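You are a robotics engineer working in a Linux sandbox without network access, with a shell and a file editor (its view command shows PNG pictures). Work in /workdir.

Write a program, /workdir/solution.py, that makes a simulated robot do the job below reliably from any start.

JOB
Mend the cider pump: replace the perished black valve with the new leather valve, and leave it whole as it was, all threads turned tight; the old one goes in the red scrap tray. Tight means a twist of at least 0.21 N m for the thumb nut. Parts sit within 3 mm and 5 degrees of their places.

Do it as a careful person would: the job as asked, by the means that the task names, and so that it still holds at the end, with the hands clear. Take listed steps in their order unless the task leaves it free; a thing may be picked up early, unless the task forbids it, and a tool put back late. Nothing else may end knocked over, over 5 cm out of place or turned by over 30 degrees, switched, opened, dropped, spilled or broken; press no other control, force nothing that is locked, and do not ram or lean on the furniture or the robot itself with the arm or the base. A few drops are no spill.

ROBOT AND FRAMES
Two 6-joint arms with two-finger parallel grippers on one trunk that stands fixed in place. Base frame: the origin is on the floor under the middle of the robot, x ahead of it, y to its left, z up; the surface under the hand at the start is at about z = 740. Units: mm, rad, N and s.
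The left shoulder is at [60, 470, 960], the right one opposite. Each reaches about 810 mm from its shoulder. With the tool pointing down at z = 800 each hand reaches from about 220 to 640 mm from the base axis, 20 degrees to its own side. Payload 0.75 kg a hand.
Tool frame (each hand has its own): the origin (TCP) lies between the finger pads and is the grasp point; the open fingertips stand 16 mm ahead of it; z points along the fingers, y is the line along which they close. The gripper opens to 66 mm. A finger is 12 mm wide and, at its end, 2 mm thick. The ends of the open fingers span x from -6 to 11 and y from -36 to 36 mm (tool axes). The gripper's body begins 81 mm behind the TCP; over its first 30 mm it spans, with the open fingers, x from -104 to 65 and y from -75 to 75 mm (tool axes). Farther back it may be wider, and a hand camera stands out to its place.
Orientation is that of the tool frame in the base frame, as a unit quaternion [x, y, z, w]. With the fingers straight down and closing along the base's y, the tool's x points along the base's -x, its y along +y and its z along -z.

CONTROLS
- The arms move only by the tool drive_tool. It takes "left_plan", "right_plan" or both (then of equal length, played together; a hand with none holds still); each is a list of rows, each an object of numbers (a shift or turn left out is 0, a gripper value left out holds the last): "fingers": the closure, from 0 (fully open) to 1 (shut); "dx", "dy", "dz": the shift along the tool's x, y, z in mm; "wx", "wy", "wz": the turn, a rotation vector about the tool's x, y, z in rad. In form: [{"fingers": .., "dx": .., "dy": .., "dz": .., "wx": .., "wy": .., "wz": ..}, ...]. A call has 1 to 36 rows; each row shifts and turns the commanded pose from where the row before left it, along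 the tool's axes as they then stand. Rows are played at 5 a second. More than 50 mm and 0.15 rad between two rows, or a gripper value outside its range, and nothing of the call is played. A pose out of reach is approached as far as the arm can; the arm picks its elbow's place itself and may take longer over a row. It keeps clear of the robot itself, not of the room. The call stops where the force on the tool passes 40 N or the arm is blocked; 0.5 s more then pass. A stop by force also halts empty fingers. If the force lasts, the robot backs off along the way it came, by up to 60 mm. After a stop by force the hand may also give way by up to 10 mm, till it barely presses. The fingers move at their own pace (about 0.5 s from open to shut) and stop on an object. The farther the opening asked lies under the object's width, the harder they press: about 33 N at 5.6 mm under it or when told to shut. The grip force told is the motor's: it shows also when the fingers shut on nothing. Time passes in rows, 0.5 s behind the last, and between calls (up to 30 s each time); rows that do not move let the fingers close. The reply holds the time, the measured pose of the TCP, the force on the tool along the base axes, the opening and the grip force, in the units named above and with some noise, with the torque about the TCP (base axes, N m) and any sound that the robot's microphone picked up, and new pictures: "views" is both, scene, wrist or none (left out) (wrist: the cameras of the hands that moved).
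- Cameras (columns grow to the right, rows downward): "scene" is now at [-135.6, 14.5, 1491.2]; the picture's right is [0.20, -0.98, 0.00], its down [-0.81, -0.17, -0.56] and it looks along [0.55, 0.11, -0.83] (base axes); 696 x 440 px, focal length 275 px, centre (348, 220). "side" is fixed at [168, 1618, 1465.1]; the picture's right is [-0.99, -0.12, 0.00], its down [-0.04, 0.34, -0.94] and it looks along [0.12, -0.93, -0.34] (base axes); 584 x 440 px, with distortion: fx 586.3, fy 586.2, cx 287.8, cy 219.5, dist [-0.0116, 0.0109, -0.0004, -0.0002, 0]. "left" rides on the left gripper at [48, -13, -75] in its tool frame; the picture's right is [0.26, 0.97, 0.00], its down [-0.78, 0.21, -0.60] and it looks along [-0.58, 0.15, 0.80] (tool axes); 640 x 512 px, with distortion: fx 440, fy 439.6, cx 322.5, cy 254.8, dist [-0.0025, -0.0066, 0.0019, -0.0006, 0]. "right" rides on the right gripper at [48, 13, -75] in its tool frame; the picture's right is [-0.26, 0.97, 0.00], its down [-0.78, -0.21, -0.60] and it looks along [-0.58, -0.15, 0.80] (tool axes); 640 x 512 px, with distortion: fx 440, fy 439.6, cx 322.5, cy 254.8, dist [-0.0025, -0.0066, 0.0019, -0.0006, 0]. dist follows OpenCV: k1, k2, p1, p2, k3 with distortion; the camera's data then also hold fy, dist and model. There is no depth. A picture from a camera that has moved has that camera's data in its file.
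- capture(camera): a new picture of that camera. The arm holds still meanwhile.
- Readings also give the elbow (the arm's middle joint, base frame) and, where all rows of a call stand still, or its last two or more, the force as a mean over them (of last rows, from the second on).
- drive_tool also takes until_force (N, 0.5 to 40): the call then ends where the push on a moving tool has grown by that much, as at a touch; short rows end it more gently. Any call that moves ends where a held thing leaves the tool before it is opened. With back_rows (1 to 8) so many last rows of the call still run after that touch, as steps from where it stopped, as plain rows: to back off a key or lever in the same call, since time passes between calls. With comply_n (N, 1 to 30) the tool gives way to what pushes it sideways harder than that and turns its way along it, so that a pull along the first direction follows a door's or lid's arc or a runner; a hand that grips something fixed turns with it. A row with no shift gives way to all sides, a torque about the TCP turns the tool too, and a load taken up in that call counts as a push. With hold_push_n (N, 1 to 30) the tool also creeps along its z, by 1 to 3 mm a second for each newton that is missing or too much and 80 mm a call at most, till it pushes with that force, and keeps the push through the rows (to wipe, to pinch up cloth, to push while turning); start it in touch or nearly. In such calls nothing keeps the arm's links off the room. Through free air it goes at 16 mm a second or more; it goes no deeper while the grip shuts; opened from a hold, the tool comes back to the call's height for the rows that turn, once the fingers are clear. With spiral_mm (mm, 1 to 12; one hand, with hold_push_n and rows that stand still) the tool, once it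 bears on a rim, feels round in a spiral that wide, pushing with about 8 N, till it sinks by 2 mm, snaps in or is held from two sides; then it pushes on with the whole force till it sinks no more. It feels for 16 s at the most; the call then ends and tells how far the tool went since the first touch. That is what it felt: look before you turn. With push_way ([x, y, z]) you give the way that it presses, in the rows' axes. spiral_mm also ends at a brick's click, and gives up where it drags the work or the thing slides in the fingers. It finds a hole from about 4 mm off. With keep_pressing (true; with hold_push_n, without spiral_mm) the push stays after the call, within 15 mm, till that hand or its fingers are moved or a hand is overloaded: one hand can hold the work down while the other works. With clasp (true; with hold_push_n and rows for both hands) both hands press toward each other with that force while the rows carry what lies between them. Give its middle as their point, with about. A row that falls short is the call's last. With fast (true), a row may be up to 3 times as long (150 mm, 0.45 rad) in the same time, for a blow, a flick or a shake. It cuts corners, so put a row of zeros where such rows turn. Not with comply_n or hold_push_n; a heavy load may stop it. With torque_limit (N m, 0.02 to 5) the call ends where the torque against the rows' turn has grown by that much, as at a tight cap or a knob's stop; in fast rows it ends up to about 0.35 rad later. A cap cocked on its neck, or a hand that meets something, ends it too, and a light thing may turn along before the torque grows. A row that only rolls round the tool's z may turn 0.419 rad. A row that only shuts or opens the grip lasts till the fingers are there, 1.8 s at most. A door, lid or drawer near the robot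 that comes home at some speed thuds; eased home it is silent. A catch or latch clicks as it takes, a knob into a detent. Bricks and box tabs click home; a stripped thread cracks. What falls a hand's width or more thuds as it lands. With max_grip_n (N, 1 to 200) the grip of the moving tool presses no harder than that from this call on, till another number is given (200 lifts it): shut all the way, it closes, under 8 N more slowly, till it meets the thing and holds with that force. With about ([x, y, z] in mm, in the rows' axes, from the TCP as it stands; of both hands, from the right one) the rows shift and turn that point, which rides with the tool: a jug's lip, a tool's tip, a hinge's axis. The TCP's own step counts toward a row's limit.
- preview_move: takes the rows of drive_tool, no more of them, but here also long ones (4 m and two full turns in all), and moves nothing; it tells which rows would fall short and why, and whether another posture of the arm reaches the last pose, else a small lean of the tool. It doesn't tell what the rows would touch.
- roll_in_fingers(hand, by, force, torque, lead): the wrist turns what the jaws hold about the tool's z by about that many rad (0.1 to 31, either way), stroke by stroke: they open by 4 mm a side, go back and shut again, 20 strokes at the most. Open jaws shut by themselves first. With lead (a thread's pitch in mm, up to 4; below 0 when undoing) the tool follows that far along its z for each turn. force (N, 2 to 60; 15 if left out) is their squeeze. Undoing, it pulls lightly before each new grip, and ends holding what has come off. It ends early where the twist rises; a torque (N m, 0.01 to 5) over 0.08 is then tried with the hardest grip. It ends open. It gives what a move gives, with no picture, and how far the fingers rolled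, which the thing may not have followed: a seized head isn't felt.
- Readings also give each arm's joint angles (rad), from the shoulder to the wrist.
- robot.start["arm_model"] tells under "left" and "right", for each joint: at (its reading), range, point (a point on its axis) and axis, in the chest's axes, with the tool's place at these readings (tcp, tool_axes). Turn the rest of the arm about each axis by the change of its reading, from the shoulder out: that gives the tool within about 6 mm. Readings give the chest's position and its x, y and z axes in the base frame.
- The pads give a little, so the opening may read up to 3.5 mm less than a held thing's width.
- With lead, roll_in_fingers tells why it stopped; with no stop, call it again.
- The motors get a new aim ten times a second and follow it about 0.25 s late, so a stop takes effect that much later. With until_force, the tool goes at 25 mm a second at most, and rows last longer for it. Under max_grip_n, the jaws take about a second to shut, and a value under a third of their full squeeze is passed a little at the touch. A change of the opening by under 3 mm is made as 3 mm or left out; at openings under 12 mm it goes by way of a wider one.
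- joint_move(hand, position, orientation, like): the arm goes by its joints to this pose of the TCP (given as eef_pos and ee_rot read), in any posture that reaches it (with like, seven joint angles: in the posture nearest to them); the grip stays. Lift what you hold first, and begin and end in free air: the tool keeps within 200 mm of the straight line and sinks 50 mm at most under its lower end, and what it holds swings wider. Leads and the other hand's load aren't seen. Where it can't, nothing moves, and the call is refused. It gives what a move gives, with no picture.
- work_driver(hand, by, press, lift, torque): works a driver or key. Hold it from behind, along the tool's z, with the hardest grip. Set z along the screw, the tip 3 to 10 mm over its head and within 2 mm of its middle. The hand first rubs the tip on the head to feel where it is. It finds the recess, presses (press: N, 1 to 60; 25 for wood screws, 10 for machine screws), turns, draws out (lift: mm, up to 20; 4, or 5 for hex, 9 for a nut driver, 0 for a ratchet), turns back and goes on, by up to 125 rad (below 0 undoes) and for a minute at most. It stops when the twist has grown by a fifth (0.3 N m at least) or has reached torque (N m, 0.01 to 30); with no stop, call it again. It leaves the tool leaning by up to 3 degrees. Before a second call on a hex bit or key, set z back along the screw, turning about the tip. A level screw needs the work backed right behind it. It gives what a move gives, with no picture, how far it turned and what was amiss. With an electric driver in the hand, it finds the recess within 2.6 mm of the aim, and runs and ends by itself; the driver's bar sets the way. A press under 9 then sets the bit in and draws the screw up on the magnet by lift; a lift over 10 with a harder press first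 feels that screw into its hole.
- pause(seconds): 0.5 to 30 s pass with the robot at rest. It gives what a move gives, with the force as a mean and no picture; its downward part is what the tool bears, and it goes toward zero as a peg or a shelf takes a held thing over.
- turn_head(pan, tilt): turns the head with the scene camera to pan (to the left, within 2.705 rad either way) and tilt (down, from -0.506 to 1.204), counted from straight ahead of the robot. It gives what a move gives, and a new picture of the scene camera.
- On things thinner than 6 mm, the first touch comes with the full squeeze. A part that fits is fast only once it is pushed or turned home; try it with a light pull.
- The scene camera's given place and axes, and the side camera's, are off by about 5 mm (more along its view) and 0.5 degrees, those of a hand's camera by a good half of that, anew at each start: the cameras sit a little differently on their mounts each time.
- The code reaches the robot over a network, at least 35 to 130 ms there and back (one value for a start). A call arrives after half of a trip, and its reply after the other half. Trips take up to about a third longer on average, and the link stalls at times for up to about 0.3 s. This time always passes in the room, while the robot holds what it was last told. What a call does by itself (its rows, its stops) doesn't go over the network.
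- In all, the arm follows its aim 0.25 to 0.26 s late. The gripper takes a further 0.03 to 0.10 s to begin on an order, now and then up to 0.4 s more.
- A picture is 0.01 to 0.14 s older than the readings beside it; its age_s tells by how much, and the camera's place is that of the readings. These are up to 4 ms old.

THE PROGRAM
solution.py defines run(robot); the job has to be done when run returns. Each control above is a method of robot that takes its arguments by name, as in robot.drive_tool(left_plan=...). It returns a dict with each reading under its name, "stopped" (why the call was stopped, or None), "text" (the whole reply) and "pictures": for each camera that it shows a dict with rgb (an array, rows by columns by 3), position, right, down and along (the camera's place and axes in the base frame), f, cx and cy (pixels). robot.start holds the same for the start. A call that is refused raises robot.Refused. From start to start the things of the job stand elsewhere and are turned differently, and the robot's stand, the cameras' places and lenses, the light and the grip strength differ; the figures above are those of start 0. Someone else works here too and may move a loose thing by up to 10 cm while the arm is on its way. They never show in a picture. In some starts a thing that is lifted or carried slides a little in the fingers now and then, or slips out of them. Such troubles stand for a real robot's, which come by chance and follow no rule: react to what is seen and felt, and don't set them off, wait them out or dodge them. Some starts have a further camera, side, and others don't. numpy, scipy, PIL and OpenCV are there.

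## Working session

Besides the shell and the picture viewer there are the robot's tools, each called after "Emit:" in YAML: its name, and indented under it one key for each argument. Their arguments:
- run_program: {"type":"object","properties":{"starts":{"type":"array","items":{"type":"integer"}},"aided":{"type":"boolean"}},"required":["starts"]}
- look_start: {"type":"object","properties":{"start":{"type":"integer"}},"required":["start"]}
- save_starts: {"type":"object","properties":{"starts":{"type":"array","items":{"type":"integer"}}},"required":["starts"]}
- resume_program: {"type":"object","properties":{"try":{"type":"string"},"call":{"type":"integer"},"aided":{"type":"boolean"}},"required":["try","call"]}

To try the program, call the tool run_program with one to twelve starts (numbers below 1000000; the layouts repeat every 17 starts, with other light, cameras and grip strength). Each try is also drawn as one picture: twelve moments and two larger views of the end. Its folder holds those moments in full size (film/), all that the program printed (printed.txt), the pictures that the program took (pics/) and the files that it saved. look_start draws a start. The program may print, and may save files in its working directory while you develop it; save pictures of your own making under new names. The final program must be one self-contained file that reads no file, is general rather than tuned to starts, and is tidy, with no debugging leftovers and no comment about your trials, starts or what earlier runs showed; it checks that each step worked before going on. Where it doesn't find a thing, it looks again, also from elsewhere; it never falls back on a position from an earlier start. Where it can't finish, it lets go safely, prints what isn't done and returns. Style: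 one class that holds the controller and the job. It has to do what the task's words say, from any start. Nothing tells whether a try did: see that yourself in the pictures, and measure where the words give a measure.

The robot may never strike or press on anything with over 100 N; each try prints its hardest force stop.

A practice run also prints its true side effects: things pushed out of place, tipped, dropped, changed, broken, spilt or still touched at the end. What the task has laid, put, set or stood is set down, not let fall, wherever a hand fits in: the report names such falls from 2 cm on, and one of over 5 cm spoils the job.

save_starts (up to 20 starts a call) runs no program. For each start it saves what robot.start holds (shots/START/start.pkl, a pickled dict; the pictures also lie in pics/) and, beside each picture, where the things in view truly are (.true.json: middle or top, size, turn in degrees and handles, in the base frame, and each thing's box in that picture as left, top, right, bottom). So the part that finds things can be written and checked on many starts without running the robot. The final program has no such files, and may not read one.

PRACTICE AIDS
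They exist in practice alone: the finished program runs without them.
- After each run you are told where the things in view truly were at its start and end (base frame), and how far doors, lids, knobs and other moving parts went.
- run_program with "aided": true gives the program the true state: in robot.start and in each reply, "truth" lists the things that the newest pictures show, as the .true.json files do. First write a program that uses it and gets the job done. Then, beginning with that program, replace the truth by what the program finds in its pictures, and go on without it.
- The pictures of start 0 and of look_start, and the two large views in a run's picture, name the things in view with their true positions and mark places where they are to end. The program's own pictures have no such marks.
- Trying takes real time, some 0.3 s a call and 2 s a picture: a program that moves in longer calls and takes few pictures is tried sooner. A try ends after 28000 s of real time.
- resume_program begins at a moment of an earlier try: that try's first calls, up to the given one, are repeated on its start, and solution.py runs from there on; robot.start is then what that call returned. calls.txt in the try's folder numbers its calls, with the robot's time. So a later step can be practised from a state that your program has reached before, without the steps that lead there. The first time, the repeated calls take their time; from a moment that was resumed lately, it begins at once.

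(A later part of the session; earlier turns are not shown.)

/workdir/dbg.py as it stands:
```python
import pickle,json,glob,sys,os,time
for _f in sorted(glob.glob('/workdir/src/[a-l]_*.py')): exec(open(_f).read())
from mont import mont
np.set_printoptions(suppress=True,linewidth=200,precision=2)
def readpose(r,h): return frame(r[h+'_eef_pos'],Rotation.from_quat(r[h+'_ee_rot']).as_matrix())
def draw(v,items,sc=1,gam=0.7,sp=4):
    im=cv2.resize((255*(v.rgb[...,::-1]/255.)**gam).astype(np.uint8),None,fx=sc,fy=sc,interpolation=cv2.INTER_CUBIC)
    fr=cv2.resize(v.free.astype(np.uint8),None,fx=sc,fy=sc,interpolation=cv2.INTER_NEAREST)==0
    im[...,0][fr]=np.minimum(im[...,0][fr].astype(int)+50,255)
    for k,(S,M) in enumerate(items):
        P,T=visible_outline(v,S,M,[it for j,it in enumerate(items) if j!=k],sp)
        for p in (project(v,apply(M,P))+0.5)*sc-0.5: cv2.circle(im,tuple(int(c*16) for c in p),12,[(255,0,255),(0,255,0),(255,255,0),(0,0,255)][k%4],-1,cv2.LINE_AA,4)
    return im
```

```bash
cd /workdir; sed -n '/STEP 7/,$p' runs/040_start0/dev.txt | cut -c1-170
```

```text
  #470 t756 === STEP 7 new valve
  #470 t756 take new valve left lean 0.60 merit 1.03 to [392.2  64.5 782. ]
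  #472 t762 went right [ 300. -380. 1060.] off [-1.9 -1.4 -2.4] 3s
  #473 t765 went left [428.9 356.5 812.2] off [ 0.5 -1.9  1.4] 3s
  #474 t765 v22 new valve ok q0.90 c0.26 n186 d [ 5.9  8.8 -5.9] tilt 0.4 err [-0.5  2.9 -2.9] true [450.0, 390.0, 753.0] yaw -90 tilt 0
  #475 t767 settle x0 [-0.5  0.  -0.5] [-0.1  0.2  0.2]
  #476 t767 v23 new valve ok q0.89 c0.29 n227 d [0.4 0.1 0.3] tilt 0.3 err [-0.1  2.9 -2.6] true [450.0, 390.0, 753.0] yaw -90 tilt 0
  #478 t771 settle x1 [0.5 0.9 0.4] [-0.3 -0.2  0.1]
  #480 t772 clamp left new valve 24.4 33.1
  #483 t776 slide to 22 x3: 22.7 aside [ 0.1 -0.  -0.2] [-0.5  0.1] F [5.0, -3.0, -5.3]
  #484 t776 v24 new valve ok q0.89 c0.43 n206 d [-0.3 -0.  -0.3] tilt 1.3 err [-0.6  3.8 -3.2] true [451.0, 389.0, 776.0] yaw -90 tilt 0
  #487 t784 went left [385.9  65.2 837.9] off [-0.1  0.7 -0.9] 8s
  #488 t784 v25 new valve ok q0.90 c0.30 n208 d [-0.2 -0.   0.1] tilt 0.5 err [ 0.8  0.7 -0.8] true [388.0, 64.0, 823.0] yaw -156 tilt 1
  #489 t789 went right [ 361.1 -102.4  928. ] off [-0.6 -0.3  0.1] 5s
  #490 t789 v26 foot ok q0.87 c0.73 n457 d [-0.4 -1.2  0.5] tilt 0.6 
  #490 t789 v26 new valve ok q0.88 c0.25 n68 d [-0.5  0.2  0.6] tilt 0.4 err [-0.2  0.5 -0.2] true [389.0, 64.0, 823.0] yaw -156 tilt 1
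  #491 t792 went right [470.3 -86.1 928. ] off [-0.8 -0.3 -0.2] 3s
  #492 t792 v27 foot ok q0.75 c0.69 n579 d [ 0.3 -3.7 -0.9] tilt 0.9 
  #492 t792 v27 new valve ok q0.77 c0.37 n83 d [-0.1 -0.4  0.1] tilt 0.4 err [ 0.   0.2 -0.1] true [389.0, 64.0, 823.0] yaw -156 tilt 1
  #492 t792 gate new valve (15, -4, 'foot')
  #494 t795 slide to 17 x2: 17.8 aside [-0.2  0.3  0. ] [-0.4  0. ] F [-1.0, 2.2, 2.8]
  #495 t796 settle x1 [ 0.2 -0.2 -1.4] [-0.1  0.1 -0.2]
  #502 t803 slide to -4 x7: 0.0 aside [-0.1  0.1 -0.3] [-1.4  1.3] F [-1.6, 5.0, 9.6]
  #503 t803 v28 foot ok q0.75 c0.77 n574 d [ 0.3 -0.6  0.2] tilt 0.3 
  #503 t803 v28 new valve ok q0.91 c0.54 n31 d [ 0.  -0.  -0.1] tilt 0.4 err [ 0.4 -0.2 -0.1] true [390.0, 63.0, 791.0] yaw -156 tilt 0
  #503 t803 rise 0.1
  #507 t808 v29 foot ok q0.75 c0.65 n637 d [ 0.2  0.1 -0.2] tilt 0.0 
  #507 t808 v29 new valve ok q0.93 c0.27 n59 d [-0.1 -0.4  0.1] tilt 0.0 err [ 0.3 -0.6  0.1] true [390.0, 63.0, 791.0] yaw -156 tilt 0
Done: seat the new valve
  #507 t808 === STEP 8 guard
  #507 t808 take guard left lean 0.75 merit 0.85 to [389.9  63.7 786. ]
  #509 t816 went right [ 300. -380. 1060.] off [-1.2 -0.1 -1.9] 5s
  #512 t825 went left [293.3 -87.1 806.7] off [-0.3  0.5 -0.7] 9s
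  #513 t825 v30 guard BAD q0.11 c1.00 n225 d [ 1.8 10.1 -6.8] tilt 0.2 err [-44.9 -21.5  -5.4] true [331.0, -91.0, 753.0] yaw 165 tilt 0
  #513 t825 v30 guard BAD q0.25 c1.00 n83 d [  0.2  29.7 -10.1] tilt 0.6 err [-46.4  -1.9  -8.7] true [331.0, -91.0, 753.0] yaw 165 tilt 0
  #513 t825 RECOVER guard ['on.py", line 1423, in approach', 'ution.py", line 1145, in sight']
  #516 t834 went left [ 300.  380. 1060.] off [ 1.1 -0.3  1.4] 7s
  #517 t837 went right [ 106.1 -168.2 1093.7] off [-0.2  0.8  0.5] 3s
  #518 t837 v31 guard ok q0.85 c1.00 n80 d [331.3 -91.3 743. ] tilt 1.8 err [-0.6 -0.4  3.5] true [331.0, -91.0, 753.0] yaw 165 tilt 0
  #519 t842 went right [ 239.3 -112.6  916.2] off [-0.2  0.7  0.5] 5s
  #520 t842 v32 guard ok q0.90 c1.00 n135 d [ 0.9  0.  -1.7] tilt 0.1 err [0.3 0.  1.8] true [331.0, -91.0, 753.0] yaw 165 tilt 0
  #520 t842 take guard left lean 0.60 merit 0.56 to [389.9  63.7 786. ]
  #522 t851 went right [ 300. -380. 1060.] off [-0.4 -1.2 -0.4] 3s
  #523 t856 went left [303.6 -82.3 812.1] off [-0.7  0.1 -0.1] 4s
  #524 t856 v33 guard ok q0.88 c1.00 n267 d [-3.1  0.9 -0.5] tilt 0.5 err [-2.7  0.9  1.3] true [331.0, -91.0, 753.0] yaw 165 tilt 0
  #525 t858 settle x0 [-0.7 -0.5 -0.3] [-0.3 -0.1 -0.1]
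  #526 t858 v34 guard ok q0.83 c1.00 n321 d [-0.1 -0.2  0.2] tilt 0.6 err [-2.8  0.7  1.5] true [331.0, -91.0, 753.0] yaw 165 tilt 0
  #529 t862 settle x2 [-0.6 -0.1  0.2] [0.4 0.5 0. ]
  #531 t865 clamp left guard 43.7 32.8
  #534 t868 slide to 22 x3: 21.9 aside [-0.3 -0.2 -0.3] [ 0.2 -1. ] F [3.2, -10.4, -6.3]
  #535 t868 v35 guard ok q0.84 c1.00 n330 d [ 1.7 -0.6 -0.2] tilt 0.4 err [-1.4  0.3  0.2] true [331.0, -90.0, 776.0] yaw 166 tilt 0
  #538 t874 went left [387.1  64.8 846. ] off [0.6 0.2 0.7] 7s
  #539 t874 v36 guard ok q0.92 c1.00 n332 d [-0.2 -0.1  0.1] tilt 0.7 err [ 0.4  0.3 -0.7] true [389.0, 64.0, 831.0] yaw 164 tilt 0
  #540 t880 went right [ 382.5  -67.5 1035.8] off [ 0.3 -0.6  0.2] 5s
  #541 t880 v37 foot ok q0.84 c0.71 n385 d [ 0.1  0.9 -1.4] tilt 0.8 
  #541 t880 v37 guard ok q0.98 c1.00 n55 d [-0.   0.   0.9] tilt 0.6 err [-0.2  0.5  0.3] true [390.0, 63.0, 831.0] yaw 164 tilt 0
  #543 t884 went right [468.7 -87.5 931.5] off [-0.9  0.4  0.6] 4s
  #544 t884 v38 foot ok q0.74 c0.72 n590 d [-0.  -0.5  0.1] tilt 0.3 
  #544 t884 v38 guard ok q0.92 c1.00 n105 d [-0.1  0.6 -1.3] tilt 0.2 err [ 0.2  0.6 -1. ] true [390.0, 63.0, 831.0] yaw 164 tilt 0
  #544 t884 gate guard (18, -4, 'foot')
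  #545 t886 slide to 20 x1: 19.6 aside [-0.5 -0.7  0. ] [-0.1 -1.3] F [-2.0, 3.7, 0.4]
  #551 t892 settle x6 [-0.3 -0.2 -2.5] [-0.1 -0.6  0.1]
  #559 t901 slide to -4 x8: -1.4 aside [-0.1 -0.5 -0. ] [-2.1  1.3] F [-1.3, 2.5, 8.9]
  #560 t901 v39 foot ok q0.74 c0.75 n556 d [-0.3 -0.2  0.5] tilt 0.1 
  #560 t901 v39 guard ok q0.89 c1.00 n83 d [0.  0.1 0.3] tilt 0.4 err [ 0.3  0.7 -0.6] true [391.0, 62.0, 799.0] yaw 165 tilt 0
  #560 t901 rise -0.9
  #564 t905 v40 foot ok q0.75 c0.71 n601 d [ 0.1 -0.2  0.3] tilt 0.1 
  #564 t905 v40 guard ok q0.83 c1.00 n127 d [ 0.5 -2.3  0.1] tilt 0.0 err [ 0.8 -1.6  0.6] true [391.0, 62.0, 799.0] yaw 165 tilt 0
  #564 t905 take guard left lean 0.75 merit 1.05 to [389.9  63.6 786. ]
  #566 t915 went right [ 300. -380. 1060.] off [-0.1 -0.4  0.4] 5s
  #567 t917 went left [357.6  70.9 852. ] off [-1.2 -0.4  0.4] 2s
  #568 t917 v41 foot ok q0.85 c0.54 n443 d [-0.4 -0.1 -0.1] tilt 0.2 
  #568 t917 v41 guard ok q0.89 c1.00 n293 d [-1.4  1.8 -0. ] tilt 0.1 err [-0.6  0.3  0.6] true [391.0, 62.0, 799.0] yaw 165 tilt 0
  #569 t919 settle x0 [-0.5  1.  -0.5] [-0.1  0.  -0.1]
  #570 t919 v42 foot ok q0.87 c0.65 n510 d [ 0.2 -0.1 -0.1] tilt 0.1 
  #570 t919 v42 guard ok q0.92 c1.00 n340 d [ 0.5 -0.1 -0.3] tilt 0.2 err [-0.1  0.2  0.3] true [391.0, 62.0, 799.0] yaw 165 tilt 0
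  #576 t926 settle x5 [ 0.6  0.4 -0.3] [0.1 0.3 0.1]
  #578 t929 clamp left guard 43.7 32.5
  #583 t934 slide to 30 x5: 29.8 aside [0.2 0.2 0.5] [-0.   0.6] F [0.2, -0.4, -1.6]
  #584 t934 v43 guard ok q0.93 c1.00 n379 d [ 0.4 -0.2  0.4] tilt 0.4 err [ 0.2 -0.1  0.5] true [391.0, 61.0, 829.0] yaw 164 tilt 0
  #585 t936 went left [386.1  64.8 845.2] off [-0.6  0.7 -2.2] 2s
  #586 t936 v44 guard ok q0.94 c1.00 n380 d [-0.  -0.1  0. ] tilt 0.2 err [ 0.4 -0.3 -0.7] true [388.0, 65.0, 828.0] yaw 164 tilt 0
  #587 t941 went right [ 352.9  -62.3 1032.8] off [-1.5 -0.6 -0.7] 5s
  #588 t941 v45 foot ok q0.82 c0.76 n394 d [ 0.5 -0.   0.5] tilt 0.5 
  #588 t941 v45 guard ok q0.94 c1.00 n47 d [-0.1 -0.2  0. ] tilt 0.2 err [-0.3  0.1 -0.5] true [388.0, 65.0, 829.0] yaw 164 tilt 0
  #589 t945 went right [467.6 -87.1 928.6] off [ 0.  -1.   1.1] 3s
  #590 t945 v46 foot ok q0.75 c0.59 n598 d [ 0.1 -0.6  0. ] tilt 0.2 
  #590 t945 v46 guard ok q0.89 c1.00 n105 d [ 0.2  0.5 -0.9] tilt 0.2 err [-0.1  0.7 -1. ] true [388.0, 65.0, 829.0] yaw 163 tilt 0
  #590 t945 gate guard (18, -4, 'foot')
  #591 t947 slide to 20 x1: 20.1 aside [ 0.5 -0.2  1.2] [ 1.2 -0.3] F [-0.7, 0.0, 2.1]
  #593 t949 settle x2 [-0.  -0.1 -0.4] [0.4 0.1 1.4]
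  #601 t957 slide to -4 x8: -1.1 aside [0.9 0.7 1.4] [-1.9  1.6] F [-1.9, 2.2, 8.1]
  #602 t957 v47 foot ok q0.75 c0.66 n569 d [0.6 0.2 0.2] tilt 0.2 
  #602 t957 v47 guard ok q0.92 c1.00 n84 d [-0.1  0.1  0. ] tilt 0.4 err [ 0.7  0.5 -1.5] true [390.0, 62.0, 800.0] yaw 164 tilt 0
  #602 t957 rise -0.9
  #606 t961 v48 foot ok q0.74 c0.57 n602 d [ 0.2  0.2 -0.4] tilt 0.1 
  #606 t961 v48 guard ok q0.93 c1.00 n127 d [ 0.3 -1.5 -0. ] tilt 0.0 err [ 1.2 -1.1  0.5] true [390.0, 62.0, 799.0] yaw 164 tilt 0
  #606 t961 take guard left lean 0.75 merit 1.05 to [389.8  63.5 786. ]
  #608 t971 went right [ 300. -380. 1060.] off [ 0.2 -0.3 -0.5] 5s
  #609 t972 went left [357.3  72.3 851.8] off [ 1.  -0.5  1.5] 2s
  #610 t972 v49 foot ok q0.87 c0.65 n420 d [ 0.2 -0.7 -0. ] tilt 0.2 
  #610 t972 v49 guard ok q0.93 c1.00 n281 d [-1.8  1.6  0.3] tilt 0.2 err [-0.6  0.4  0.8] true [390.0, 62.0, 799.0] yaw 164 tilt 0
  #611 t975 settle x0 [0.3 0.1 0.2] [0.2 0.5 0.2]
  #612 t975 v50 foot ok q0.86 c0.65 n522 d [0.1 0.6 0. ] tilt 0.1 
  #612 t975 v50 guard ok q0.94 c1.00 n344 d [ 0.5 -0.1 -0.3] tilt 0.1 err [-0.1  0.3  0.5] true [390.0, 62.0, 799.0] yaw 164 tilt 0
  #615 t979 settle x2 [-0.2  0.2  0.6] [-0.   0.3  0.1]
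  #617 t982 clamp left guard 43.7 32.7
  #623 t988 slide to 30 x6: 31.3 aside [0.3 0.3 0. ] [-0.3  0.1] F [2.7, -5.8, -5.1]
  #624 t988 v51 guard ok q0.93 c1.00 n388 d [ 0.6 -0.5 -0.1] tilt 0.8 err [-0.3 -0.1 -0.3] true [391.0, 62.0, 831.0] yaw 164 tilt 1
  #625 t990 went left [386.6  64.4 844.9] off [-0.7  0.8 -1.1] 2s
  #626 t990 v52 guard ok q0.93 c1.00 n388 d [ 0.1 -0.  -0. ] tilt 0.1 err [ 0.5 -0.2 -0.6] true [388.0, 65.0, 829.0] yaw 164 tilt 0
  #627 t995 went right [ 352.8  -62.3 1033.9] off [-1.7  1.3  0.2] 5s
  #628 t995 v53 foot ok q0.81 c0.82 n378 d [-0.4  1.3 -0.3] tilt 0.6 
  #628 t995 v53 guard ok q0.80 c1.00 n43 d [-0.5  0.   0.4] tilt 0.2 err [-0.4  0.3  0.1] true [388.0, 65.0, 829.0] yaw 164 tilt 0
  #629 t998 went right [467.5 -87.2 929.6] off [ 0.5 -1.5  0.8] 3s
  #630 t998 v54 foot ok q0.77 c0.62 n595 d [ 0.5 -0.4  0. ] tilt 0.2 
  #630 t998 v54 guard ok q0.92 c1.00 n102 d [ 0.3  0.7 -1.5] tilt 0.3 err [-0.1  1.3 -1.1] true [388.0, 65.0, 829.0] yaw 164 tilt 1
  #630 t998 gate guard (18, -4, 'foot')
  #631 t1000 slide to 20 x1: 20.2 aside [ 0.1 -0.3  0.2] [ 0.4 -0.8] F [-2.5, 5.3, 1.3]
  #634 t1003 settle x3 [ 0.5 -0.1 -1.1] [ 0.2 -0.4  0.1]
  #641 t1010 slide to -4 x7: -1.0 aside [0.3 0.1 0.3] [-2.1  1.7] F [-1.7, 4.0, 8.8]
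  #642 t1010 v55 foot ok q0.76 c0.67 n561 d [ 0.4 -0.   0.1] tilt 0.2 
  #642 t1010 v55 guard ok q0.92 c1.00 n84 d [ 0.1 -0.  -0.1] tilt 0.6 err [ 0.2  0.1 -0.6] true [391.0, 62.0, 799.0] yaw 165 tilt 0
  #642 t1010 rise -0.9
  #646 t1014 v56 foot ok q0.74 c0.59 n603 d [-0.8 -0.2 -0.2] tilt 0.1 
  #646 t1014 v56 guard ok q0.89 c1.00 n126 d [ 0.7 -1.7 -0. ] tilt 0.0 err [ 0.7 -1.5  0.5] true [391.0, 62.0, 799.0] yaw 165 tilt 0
  #646 t1014 take guard left lean 0.75 merit 1.05 to [389.3  63.4 786. ]
  #648 t1024 went right [ 300. -380. 1060.] off [ 0.  -0.5  0. ] 5s
  #649 t1026 went left [357.1  71.  851.8] off [-0.5 -0.3  0.1] 2s
  #650 t1026 v57 foot ok q0.87 c0.57 n441 d [ 0.4  0.3 -0.3] tilt 0.2 
  #650 t1026 v57 guard ok q0.90 c1.00 n295 d [-1.6  1.5  0.2] tilt 0.1 err [-0.8  0.   0.7] true [391.0, 62.0, 799.0] yaw 165 tilt 0
  #651 t1028 settle x0 [-0.7 -0.4 -1.1] [ 0.3 -0.2 -0.1]
  #652 t1028 v58 foot ok q0.86 c0.64 n503 d [0.1 0.1 0.1] tilt 0.1 
  #652 t1028 v58 guard ok q0.92 c1.00 n340 d [ 0.7 -0.2 -0.4] tilt 0.2 err [-0.1 -0.2  0.2] true [391.0, 62.0, 799.0] yaw 165 tilt 0
  #656 t1033 settle x3 [-0.1 -0.3 -1.4] [-0.2 -0.1  0.7]
  #658 t1036 clamp left guard 43.7 33.1
  #662 t1040 slide to 30 x4: 29.7 aside [ 0.3  0.6 -0.2] [-1.5  0. ] F [0.8, -4.6, -1.3]
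  #663 t1040 v59 guard ok q0.93 c1.00 n376 d [ 0.3 -0.2  0.2] tilt 0.6 err [ 0.7 -0.1  0.1] true [392.0, 62.0, 829.0] yaw 165 tilt 1
  #664 t1042 went left [386.7  64.4 846.7] off [-0.7 -0.4 -0.6] 2s
  #665 t1042 v60 guard ok q0.93 c1.00 n376 d [ 0. -0. -0.] tilt 0.2 err [ 0.3 -0.3 -0.1] true [388.0, 64.0, 829.0] yaw 163 tilt 0
  #666 t1047 went right [ 352.6  -63.2 1034.4] off [-1.6  0.7 -0.5] 5s
  #667 t1047 v61 foot ok q0.87 c0.82 n380 d [-0.1  1.   0.4] tilt 0.7 
  #667 t1047 v61 guard ok q0.87 c1.00 n42 d [-0.1 -0.1  0.2] tilt 0.2 err [0.2 0.4 0. ] true [388.0, 64.0, 830.0] yaw 163 tilt 1
  #668 t1050 went right [449.2 -63.4 965.6] off [ 1.2 -0.7 -0.3] 3s
  #669 t1050 v62 foot ok q0.77 c0.71 n554 d [ 0.5 -1.1 -1. ] tilt 0.3 
  #669 t1050 v62 guard ok q0.91 c1.00 n99 d [ 0.3  0.8 -1.6] tilt 0.2 err [ 0.4  1.4 -1.2] true [388.0, 64.0, 830.0] yaw 163 tilt 1
  #669 t1050 gate guard (18, -4, 'foot')
  #670 t1052 slide to 20 x1: 19.8 aside [ 0.6 -0.6  1. ] [ 0.5 -1.7] F [-1.5, 3.1, 1.5]
  #673 t1055 settle x3 [-0.2 -0.4 -0.7] [ 0.7 -0.3  1.4]
  #681 t1064 slide to -4 x8: -1.5 aside [0.7 0.  1.4] [-1.3  0.6] F [-0.3, 1.8, 6.9]
  #682 t1064 v63 foot ok q0.78 c0.74 n540 d [-0.2  0.6  0.5] tilt 0.1 
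  #682 t1064 v63 guard ok q0.89 c1.00 n76 d [-0.  -0.2  0.3] tilt 0.4 err [ 0.4  0.2 -0.7] true [390.0, 63.0, 799.0] yaw 164 tilt 0
  #682 t1064 rise -1.1
  #686 t1068 v64 foot ok q0.79 c0.66 n574 d [-0.1  0.6 -0.1] tilt 0.1 
  #686 t1068 v64 guard ok q0.88 c1.00 n132 d [ 0.1 -1.1 -0.1] tilt 0.0 err [ 0.5 -0.9  0.4] true [390.0, 63.0, 799.0] yaw 164 tilt 0
Done: put back the valve guard
  #686 t1068 === STEP 9 barrel
  #686 t1068 take barrel left lean 0.90 merit 1.03 to [389.4  63.6 786. ]
  #688 t1075 went right [ 300. -380. 1060.] off [ 0.1 -0.4  0.2] 5s
  #689 t1080 went left [272.8 156.2 864.1] off [ 0.3 -0.3  0.3] 4s
  #690 t1080 v65 barrel ok q0.95 c0.80 n191 d [-2.8  0.4 -2.1] tilt 0.6 err [-1.4  0.5 -1.9] true [284.0, 201.0, 790.0] yaw -173 tilt 0
  #691 t1082 settle x0 [ 0.1  0.4 -1.1] [ 0.1  0.2 -0. ]
  #692 t1082 v66 barrel ok q0.89 c0.78 n220 d [0.1 0.  0.3] tilt 0.4 err [-1.3  0.3 -1.5] true [284.0, 201.0, 790.0] yaw -173 tilt 0
  #694 t1085 settle x1 [ 0.6  0.4 -0.2] [-0.2 -0.3 -0.3]
  #696 t1087 clamp left barrel 55.9 32.5
  #698 t1090 slide to 22 x2: 21.5 aside [ 0.  -0.2 -0.1] [0.7 0. ] F [1.7, -2.8, -10.2]
  #699 t1090 v67 barrel ok q0.94 c0.84 n86 d [-0.  -0.1  0.6] tilt 0.8 err [-1.1  0.5 -0.5] true [283.0, 201.0, 811.0] yaw -173 tilt 0
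  #701 t1096 went left [385.5  64.6 917.2] off [ 0.2 -2.   2. ] 7s
  #702 t1096 v68 barrel ok q0.97 c0.90 n86 d [-0.6  0.1 -0.2] tilt 0.3 err [-1.   0.8 -0.2] true [390.0, 61.0, 880.0] yaw 97 tilt 0
  #703 t1101 went right [230.5 -80.2 971.6] off [-0.6  0.8  0.4] 4s
  #704 t1101 v69 foot ok q0.80 c0.66 n454 d [ 3.2 -0.5  0.1] tilt 0.7 
  #704 t1101 v69 barrel ok q0.97 c0.84 n69 d [ 0.9 -0.   0.5] tilt 0.2 err [0.6 0.2 0.5] true [390.0, 61.0, 880.0] yaw 97 tilt 1
  #706 t1106 went right [467.7 -90.2 944.6] off [-0.9 -0.6 -0.3] 6s
  #707 t1106 v70 foot ok q0.75 c0.72 n561 d [-1.3 -1.4 -0.3] tilt 0.4 
  #707 t1106 v70 barrel ok q0.91 c0.81 n154 d [ 0.2 -0.1 -0.8] tilt 0.4 err [ 0.1  0.6 -0.1] true [391.0, 60.0, 880.0] yaw 97 tilt 1
  #707 t1106 gate barrel (32, 14, 'guard')
  #708 t1108 slide to 34 x1: 33.8 aside [-0.5 -0.3 -0.2] [ 0.4 -0.2] F [-2.9, 6.0, -2.6]
  #713 t1113 settle x5 [-0.3 -0.5  0.5] [-0.3 -0.3 -1. ]
  #718 t1119 slide to 14 x5: 13.0 aside [-1.3 -0.8 -1. ] [ 0.4 -1.7] F [0.2, 0.1, -7.4]
  #719 t1119 v71 foot ok q0.75 c0.69 n538 d [ 0.9 -0.5  0.2] tilt 0.4 
  #719 t1119 v71 barrel ok q0.95 c0.74 n141 d [-0.4  0.4 -1.4] tilt 1.5 err [-0.5  0.3 -1.5] true [391.0, 63.0, 849.0] yaw 98 tilt 1
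  #719 t1119 rise 12.2
  #719 t1119 gate barrel (11, -4, 'foot')
  #719 t1119 slide to 13 x0: 13.0 aside [-1.3 -0.8 -1. ] [-1.   0.1] F [0.2, 0.1, -7.4]
  #725 t1126 settle x6 [-0.9  0.6 -2.6] [-0.2 -1.3 -2.5]
  #731 t1132 slide to -4 x6: 0.6 aside [-0.8 -0.1 -0.7] [-2.2  1.1] F [-5.4, 8.4, 6.4]
  #732 t1132 v72 foot ok q0.76 c0.67 n523 d [ 0.4 -0.2  0.5] tilt 0.1 
  #732 t1132 v72 barrel ok q0.96 c0.68 n118 d [-1.1 -0.4 -1.3] tilt 1.0 err [ 0.8 -0.1 -1.7] true [390.0, 62.0, 837.0] yaw 98 tilt 1
  #732 t1132 rise -0.2
  #736 t1136 v73 foot ok q0.75 c0.71 n654 d [-0.2  0.1  0.4] tilt 0.1 
  #736 t1136 v73 barrel ok q0.97 c0.71 n140 d [-1.7  0.6 -0.8] tilt 0.1 err [ 0.5 -0.4 -0.8] true [389.0, 64.0, 836.0] yaw 98 tilt 0
Done: put back the barrel
  #736 t1136 === STEP 10 plunger
  #736 t1136 take plunger left lean 1.00 merit 1.03 to [389.7  63.5 813. ]
  #738 t1144 went right [ 300. -380. 1060.] off [ 1.2  0.4 -0.2] 5s
  #739 t1147 went left [259.  285.6 907.4] off [ 0.5 -1.   0.3] 4s
  #740 t1147 v74 plunger ok q0.86 c1.00 n74 d [-2.  -2.7 -3. ] tilt 0.3 err [-0.3  0.8 -0.1] true [283.0, 315.0, 802.0] yaw -53 tilt 0
  #741 t1149 settle x0 [-0.6  0.3 -0.8] [ 0.   0.4 -0.2]
  #742 t1149 v75 plunger ok q0.90 c1.00 n94 d [ 0.1  0.4 -0.3] tilt 0.1 err [-0.2  1.3 -0.4] true [283.0, 315.0, 802.0] yaw -53 tilt 0
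  #745 t1153 settle x2 [-0.1 -0.1  0.1] [ 0.1 -0.2 -0. ]
  #747 t1155 clamp left plunger 34.0 33.1
  #749 t1158 slide to 22 x2: 21.4 aside [0.5 0.1 0.4] [-0.4  0.3] F [2.0, -3.7, -10.1]
  #750 t1158 v76 plunger ok q0.86 c1.00 n96 d [-0.3 -0.1  0.6] tilt 0.3 err [-0.4  1.  -0.3] true [283.0, 315.0, 824.0] yaw -53 tilt 0
  #752 t1164 went left [ 387.3   63.8 1052.9] off [ 0.1 -0.1  1. ] 7s
  #753 t1164 v77 plunger ok q0.93 c1.00 n92 d [ 1.   0.2 -0.1] tilt 0.4 err [-0.4  1.9  2.4] true [390.0, 62.0, 974.0] yaw -107 tilt 0
  #754 t1169 went right [ 307.4 -132.1 1031.7] off [-0.1  0.7  0.5] 5s
  #755 t1169 v78 foot ok q0.87 c0.67 n396 d [ 0.1 -0.1  0.8] tilt 0.1 
  #755 t1169 v78 plunger ok q0.80 c0.60 n270 d [ 0.1 -1.1 -2. ] tilt 0.4 err [ 0.5  1.  -0.2] true [391.0, 61.0, 975.0] yaw -107 tilt 0
  #757 t1174 went right [ 469.3  -88.  1004.8] off [-1.3 -0.1 -0.7] 5s
  #758 t1174 v79 foot ok q0.82 c0.71 n556 d [-1.3 -0.3 -1. ] tilt 0.2 
  #758 t1174 v79 plunger ok q0.82 c0.75 n387 d [-0.  -0.4  0.2] tilt 0.3 err [-0.2  0.1  0.1] true [392.0, 61.0, 975.0] yaw -107 tilt 0
  #758 t1174 gate plunger (68, 52, 'foot')
  #761 t1178 slide to 70 x3: 68.5 aside [-0.5 -0.7 -0.2] [ 0.7 -0.4] F [-2.7, 5.5, -5.0]
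  #766 t1183 settle x5 [-0.1  0.  -0.4] [-0.6 -0.5 -0. ]
  #772 t1190 slide to 52 x6: 52.9 aside [-1.3 -0.8 -0.9] [-1.7 -0.7] F [-2.2, 2.9, -2.9]
  #773 t1190 v80 foot ok q0.77 c0.83 n490 d [ 1.2 -0.1 -0.2] tilt 0.1 
  #773 t1190 v80 head ok q0.79 c0.69 n243 d [-1.4 -0.5  0.6] tilt 3.5 err [ 1.   0.3 -0.7] true [372.0, 69.0, 906.0] yaw -106 tilt 4
  #773 t1190 rise 57.8
  #783 t1201 slide to -6 x10: 0.1 aside [0.3 0.1 0.3] [-3.3  1.6] F [-1.9, 2.9, 4.5]
  #787 t1205 v81 foot ok q0.83 c0.76 n712 d [-1.1  0.9 -0.4] tilt 0.5 
  #787 t1205 v81 plunger ok q0.93 c1.00 n41 d [-3.8  0.8  0.6] tilt 0.0 err [-0.6  0.2  1.1] true [389.0, 63.0, 875.0] yaw -108 tilt 0
Done: put back the plunger with the head
  #787 t1205 === STEP 11 second nut
  #787 t1205 turning True left span 1.1 lean 0.00
  #787 t1205 turning True right span 1.1 lean 0.04
  #787 t1205 take second nut left lean 0.00 merit 1.01 to [373.6   7.7 903. ]
  #789 t1214 went right [ 300. -380. 1060.] off [ 0.3  0.1 -0.6] 5s
  #791 t1221 went left [381.7 238.1 791.3] off [ 0.1 -0.5  0.5] 8s
  #792 t1221 v82 second nut ok q0.86 c0.82 n105 d [-4.9 -2.3 -3.1] tilt 0.7 err [-0.9  0.3 -3.8] true [377.0, 236.0, 749.0] yaw 111 tilt 0
  #793 t1223 settle x0 [ 0.3  0.3 -0.4] [ 0.2 -0.1 -0.5]
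  #794 t1223 v83 second nut ok q0.87 c0.81 n118 d [ 0.  -0.2 -0.5] tilt 0.6 err [-0.9  0.1 -4.2] true [377.0, 236.0, 749.0] yaw 111 tilt 0
  #796 t1226 settle x1 [ 0.7 -0.2  0.3] [-0.3 -0.1 -0.2]
  #798 t1228 clamp left second nut 26.3 33.0
  #800 t1230 slide to 22 x2: 21.4 aside [-0.   0.1  0. ] [ 0.3 -0.6] F [1.6, -0.6, -6.2]
  #801 t1230 v84 second nut ok q0.92 c0.80 n85 d [0.1 0.  1.1] tilt 0.1 err [-1.3 -0.1 -3.7] true [377.0, 237.0, 771.0] yaw 111 tilt 0
  #804 t1238 went left [373.8   7.1 941.6] off [-0.9 -0.2  0.3] 8s
  #805 t1238 v85 second nut ok q0.89 c0.72 n87 d [ 0.3 -0.  -0.7] tilt 0.2 err [-0.8  1.  -2.4] true [373.0, 7.0, 934.0] yaw -174 tilt 0
  #806 t1243 went right [ 334.3 -201.6 1031.7] off [1.4 0.8 0.6] 5s
  #807 t1243 v86 foot ok q0.82 c0.75 n485 d [ 0.  -0.7  0.5] tilt 0.2 
  #807 t1243 v86 second nut ok q0.95 c0.53 n38 d [1.3 0.3 1.4] tilt 0.1 err [ 0.   1.2 -0.9] true [374.0, 7.0, 934.0] yaw -174 tilt 0
  #808 t1246 went right [ 470.6 -181.5 1031.7] off [-0.5 -1.4 -0.4] 3s
  #809 t1246 v87 foot ok q0.77 c0.78 n599 d [ 0.3  0.3 -0.4] tilt 0.1 
  #809 t1246 v87 second nut ok q0.88 c0.64 n45 d [-0.2 -0.8  0.5] tilt 0.1 err [ 0.2  0.7 -0.3] true [374.0, 7.0, 934.0] yaw -174 tilt 0
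  #811 t1249 settle x1 [ 0.2 -0.1  0. ] [-0.4  0.   0.1]
  #815 t1253 slide to -5 x4: -0.8 aside [ 0.   0.6 -0.2] [-0.  -0.5] F [4.1, -6.6, 10.6]
  #818 t1258 pull False 0.1 26.3
Done: start the second nut on its rod
  #820 t1261 === STEP 12 first nut
  #820 t1261 turning True left span 1.1 lean 0.00
  #820 t1261 take first nut left lean 0.00 merit 1.03 to [406.  119.1 903. ]
  #822 t1269 went right [ 300. -380. 1060.] off [0.2 0.6 0.1] 5s
  #824 t1280 went left [446.8 238.1 790.5] off [0.6 0.4 0.4] 11s
  #825 t1280 v88 first nut ok q0.90 c0.85 n105 d [-2.5  6.6 -2.9] tilt 0.1 err [-0.5  2.3 -4.4] true [443.0, 243.0, 749.0] yaw 34 tilt 0
  #826 t1282 settle x0 [ 0.5  1.4 -0.7] [-0.1  0.  -0.2]
  #827 t1282 v89 first nut ok q0.93 c0.83 n118 d [ 0.3 -0.2 -0.2] tilt 0.4 err [-0.3  2.1 -4.6] true [443.0, 243.0, 749.0] yaw 34 tilt 0
  #829 t1285 settle x1 [ 0.3 -0.8  0.4] [ 0.   0.  -0.2]
  #831 t1287 clamp left first nut 27.0 33.1
  #834 t1290 slide to 22 x3: 21.6 aside [0.1 0.3 0.2] [-0.8  0.1] F [3.7, -1.7, -5.1]
  #835 t1290 v90 first nut ok q0.93 c0.84 n88 d [-0.   0.9 -0.4] tilt 0.2 err [-0.5  2.9 -5.4] true [444.0, 243.0, 771.0] yaw 34 tilt 0
  #837 t1298 went left [405.9 118.9 943. ] off [ 0.1  0.1 -0.3] 8s
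  #838 t1298 v91 first nut ok q0.94 c0.75 n88 d [-0.2  0.1  0.4] tilt 0.3 err [-0.8  0.9 -2.9] true [405.0, 119.0, 935.0] yaw -115 tilt 1
  #839 t1303 went right [ 460.   -86.3 1031.7] off [ 0.5 -0.9  0.9] 6s
  #840 t1303 v92 foot ok q0.82 c0.75 n555 d [-1.7  0.3  0. ] tilt 0.3 
  #840 t1303 v92 first nut ok q0.92 c0.69 n45 d [-0.3  1.7  2.2] tilt 0.5 err [-1.3  2.1 -0.6] true [405.0, 120.0, 933.0] yaw -115 tilt 1
  #842 t1309 went right [ 278.8    5.8 1004.8] off [-0.5 -0.2 -0.8] 6s
  #843 t1309 v93 foot ok q0.79 c0.71 n618 d [ 0.  -1.7  0.5] tilt 0.3 
  #843 t1309 v93 first nut ok q0.89 c0.60 n18 d [-0.   0.3 -0.1] tilt 0.7 err [-1.2  2.9 -0.8] true [405.0, 120.0, 932.0] yaw -115 tilt 1
  #846 t1313 settle x2 [-0.  -0.2  1. ] [-0.4 -0.2  0.1]
  #850 t1318 slide to -5 x4: -1.0 aside [-0.   0.1  0. ] [-1.1  1. ] F [3.9, -3.2, 10.3]
  #853 t1323 pull False 5.3 27.0
Done: start the first nut on its rod
  #855 t1326 === STEP 13 first nut
  #855 t1326 turning False left span 1.3 lean 0.00
  #857 t1331 went right [ 300. -380. 1060.] off [-0.1  1.   1.3] 4s
  #858 t1334 went left [406.  119.1 955. ] off [-0.6  1.2 -0.3] 4s
  #859 t1334 v94 foot ok q0.80 c0.56 n503 d [-1.7  2.7 -1.4] tilt 0.5 
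  #860 t1336 settle x0 [-1.   0.7  0.1] [-0.2 -0.1 -0.1]
  #861 t1336 v95 foot ok q0.78 c0.56 n479 d [-0.   0.3 -0.4] tilt 0.1 
  #863 t1339 settle x1 [0.1 0.5 0.7] [ 0.   0.1 -0.1]
  #865 SOUND heard: thud
  #867 t1344 clamp left first nut 38.1 0.1
  #867 t1344 RECOVER foot ['ution.py", line 1858, in clamp', 'ution.py", line 1443, in clamp']
  #870 t1349 went left [ 205.9   96.3 1091.7] off [-0.6 -0.7 -0.7] 3s
  #871 t1349 v96 foot ok q0.90 c0.69 n631 d [390.2  64.  740.9] tilt 0.1 
  #872 t1356 went left [ 269.    85.2 1021.4] off [ 0.5  0.9 -0.3] 7s
  #873 t1356 v97 foot ok q0.87 c0.71 n782 d [ 0.4 -0.   1. ] tilt 0.1 
  #873 t1356 turning False left span 1.3 lean 0.00
  #875 t1361 went left [406.8 119.8 955. ] off [1.2 0.3 0.5] 3s
  #876 t1361 v98 foot ok q0.77 c0.64 n486 d [-2.   0.  -0.7] tilt 0.3 
  #877 t1363 settle x0 [0.8 0.4 0.5] [-0.3  0.1  0.2]
  #878 t1363 v99 foot ok q0.78 c0.61 n479 d [ 0.7 -0.2 -0.2] tilt 0.2 
  #880 t1366 settle x1 [ 1.   0.4 -0.5] [ 0.  -0.1  0.1]
  #884 t1371 clamp left first nut 38.1 0.0
  #884 t1371 RECOVER foot ['ution.py", line 1858, in clamp', 'ution.py", line 1443, in clamp']
  #887 t1377 went left [ 206.1   96.8 1091.7] off [-1.   0.  -0.8] 3s
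  #888 t1377 v100 foot ok q0.91 c0.69 n634 d [389.6  64.6 740.8] tilt 0.2 
  #889 t1385 went left [ 268.5   85.9 1021.4] off [ 0.7  1.6 -1.3] 8s
  #890 t1385 v101 foot ok q0.88 c0.71 n788 d [0.5 0.2 0.6] tilt 0.1 
  #890 t1385 turning False left span 1.3 lean 0.00
  #892 t1389 went left [406.2 120.7 955. ] off [-0.2 -1.2  0.1] 3s
  #893 t1389 v102 foot ok q0.79 c0.66 n492 d [ 0.1 -0.6 -0.3] tilt 0.1 
  #894 t1391 settle x0 [-0.5 -0.   0.5] [-0.1  0.1  0.1]
  #895 t1391 v103 foot ok q0.80 c0.61 n474 d [-0.3 -0.3  0.3] tilt 0.1 
  #897 t1394 settle x1 [ 0.1 -0.4 -1.2] [-0.2  0.   0.1]
  #901 t1399 clamp left first nut 38.1 0.1
  #901 t1399 RECOVER foot ['ution.py", line 1858, in clamp', 'ution.py", line 1443, in clamp']
Stopped, as dev limit. Not done: tighten the first nut; tighten the second nut
  #903 t1404 went left [ 300.  380. 1060.] off [-0.7 -0.2 -0.1] 3s
```

View /workdir/runs/040_start0/film.png

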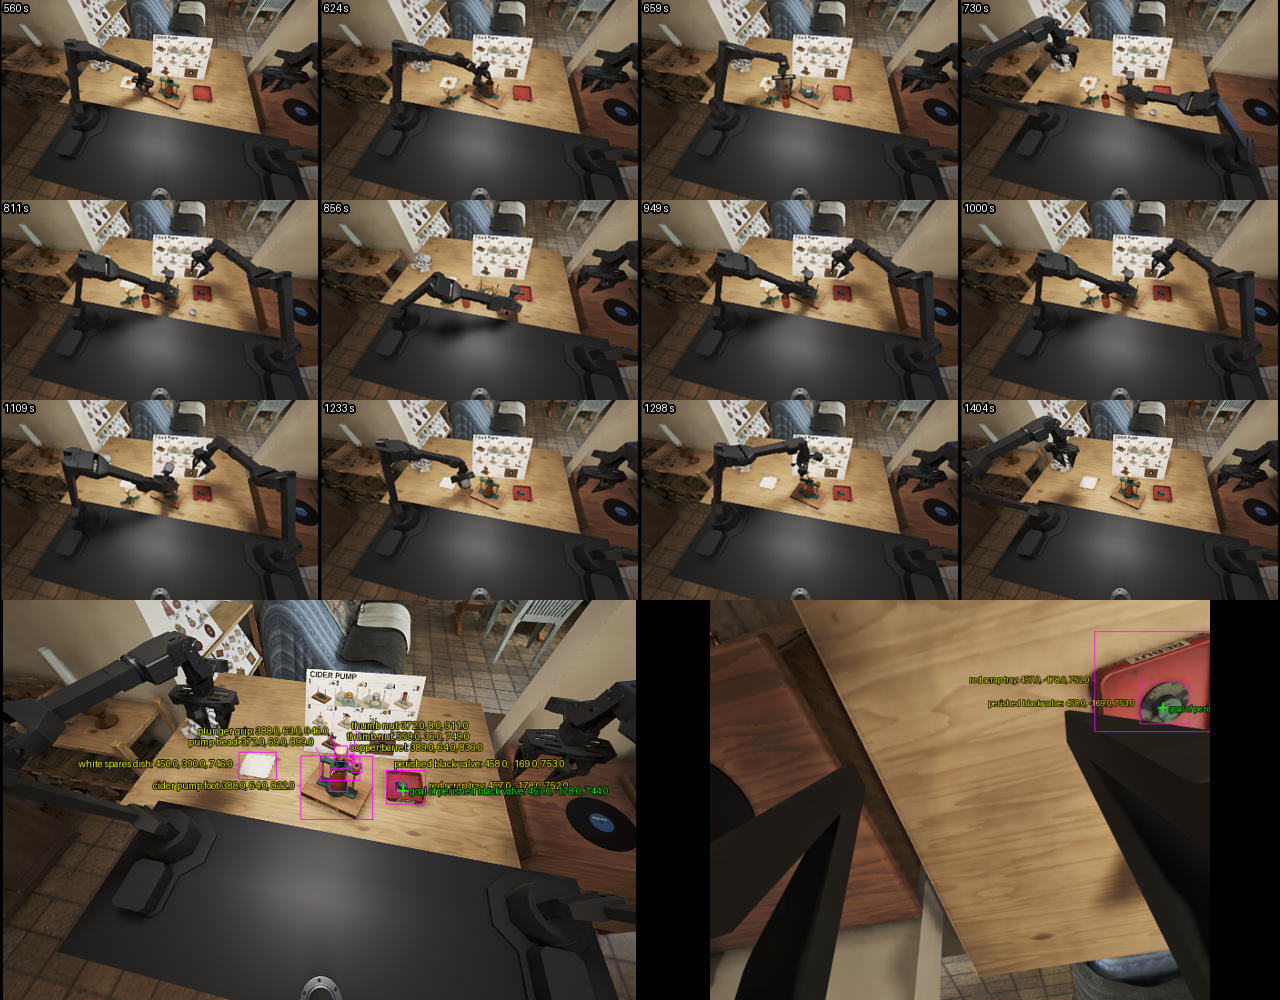

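```bash
cd /workdir; cat show.py; python3 show.py 040 3 0.66 91 92 93 94 95 85; cat t35.py
```

```text
# show.py RUN cols scale [idx...] : logged views with the fitted outlines
from dbg import *
sys.modules["__main__"].Record=Record
def views(run):
    L=pickle.load(open(glob.glob('/workdir/runs/'+run+'*')[0]+'/log.pkl','rb'));out=[]
    for e in L['log']:
        v=Record(**e);v.rgb=cv2.imdecode(v.jpg,1);v.tone=cv2.GaussianBlur(16*np.sqrt(v.rgb.astype(np.float32)),(0,0),0.7);v.clues=None
        v.free=np.zeros(v.rgb.shape[:2],bool);v.free[5:-5,5:-5]=True;mask_fingers(v,v.mount,v.width);out.append(v)
    return out
def marked(v,sc=1):
    if not v.fits: return draw(v,[],sc)
    v.pose=v.fits[-1][3]
    return draw(v,[(PARTS[n].solids if isinstance(al,bool) else al,v.pose@inverse(vp)@p) for n,al,p,vp,*_ in v.fits],sc,sp=7)
if __name__=='__main__':
    V=views(sys.argv[1]);idx=[int(a) for a in sys.argv[4:]] or range(len(V))
    mont([marked(V[i]) for i in idx],'v/m1.png',int(sys.argv[2]),float(sys.argv[3]),[f'{i} {V[i].h} {V[i].tag}' for i in idx])
from show import *
V=views(sys.argv[1]);ims=[];R=int(sys.argv[2]);S=400//R if R<=200 else 1
for i in map(int,sys.argv[3:]):
    v=V[i];n,al,p,vp=v.fits[-1][:4];c=project(Record(pose=vp,focal=v.focal,centre=v.centre),apply(p,middle_of(al))).astype(int);c=np.clip(c,R,(640-R,512-R))
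    v.fits=v.fits[-1:];S=max(1,260//R)
    ims.append(marked(v,S)[S*(c[1]-R):S*(c[1]+R),S*(c[0]-R):S*(c[0]+R)][::-1,::-1].copy())
mont(ims,'v/m1.png',3,1.0,sys.argv[3:])
```

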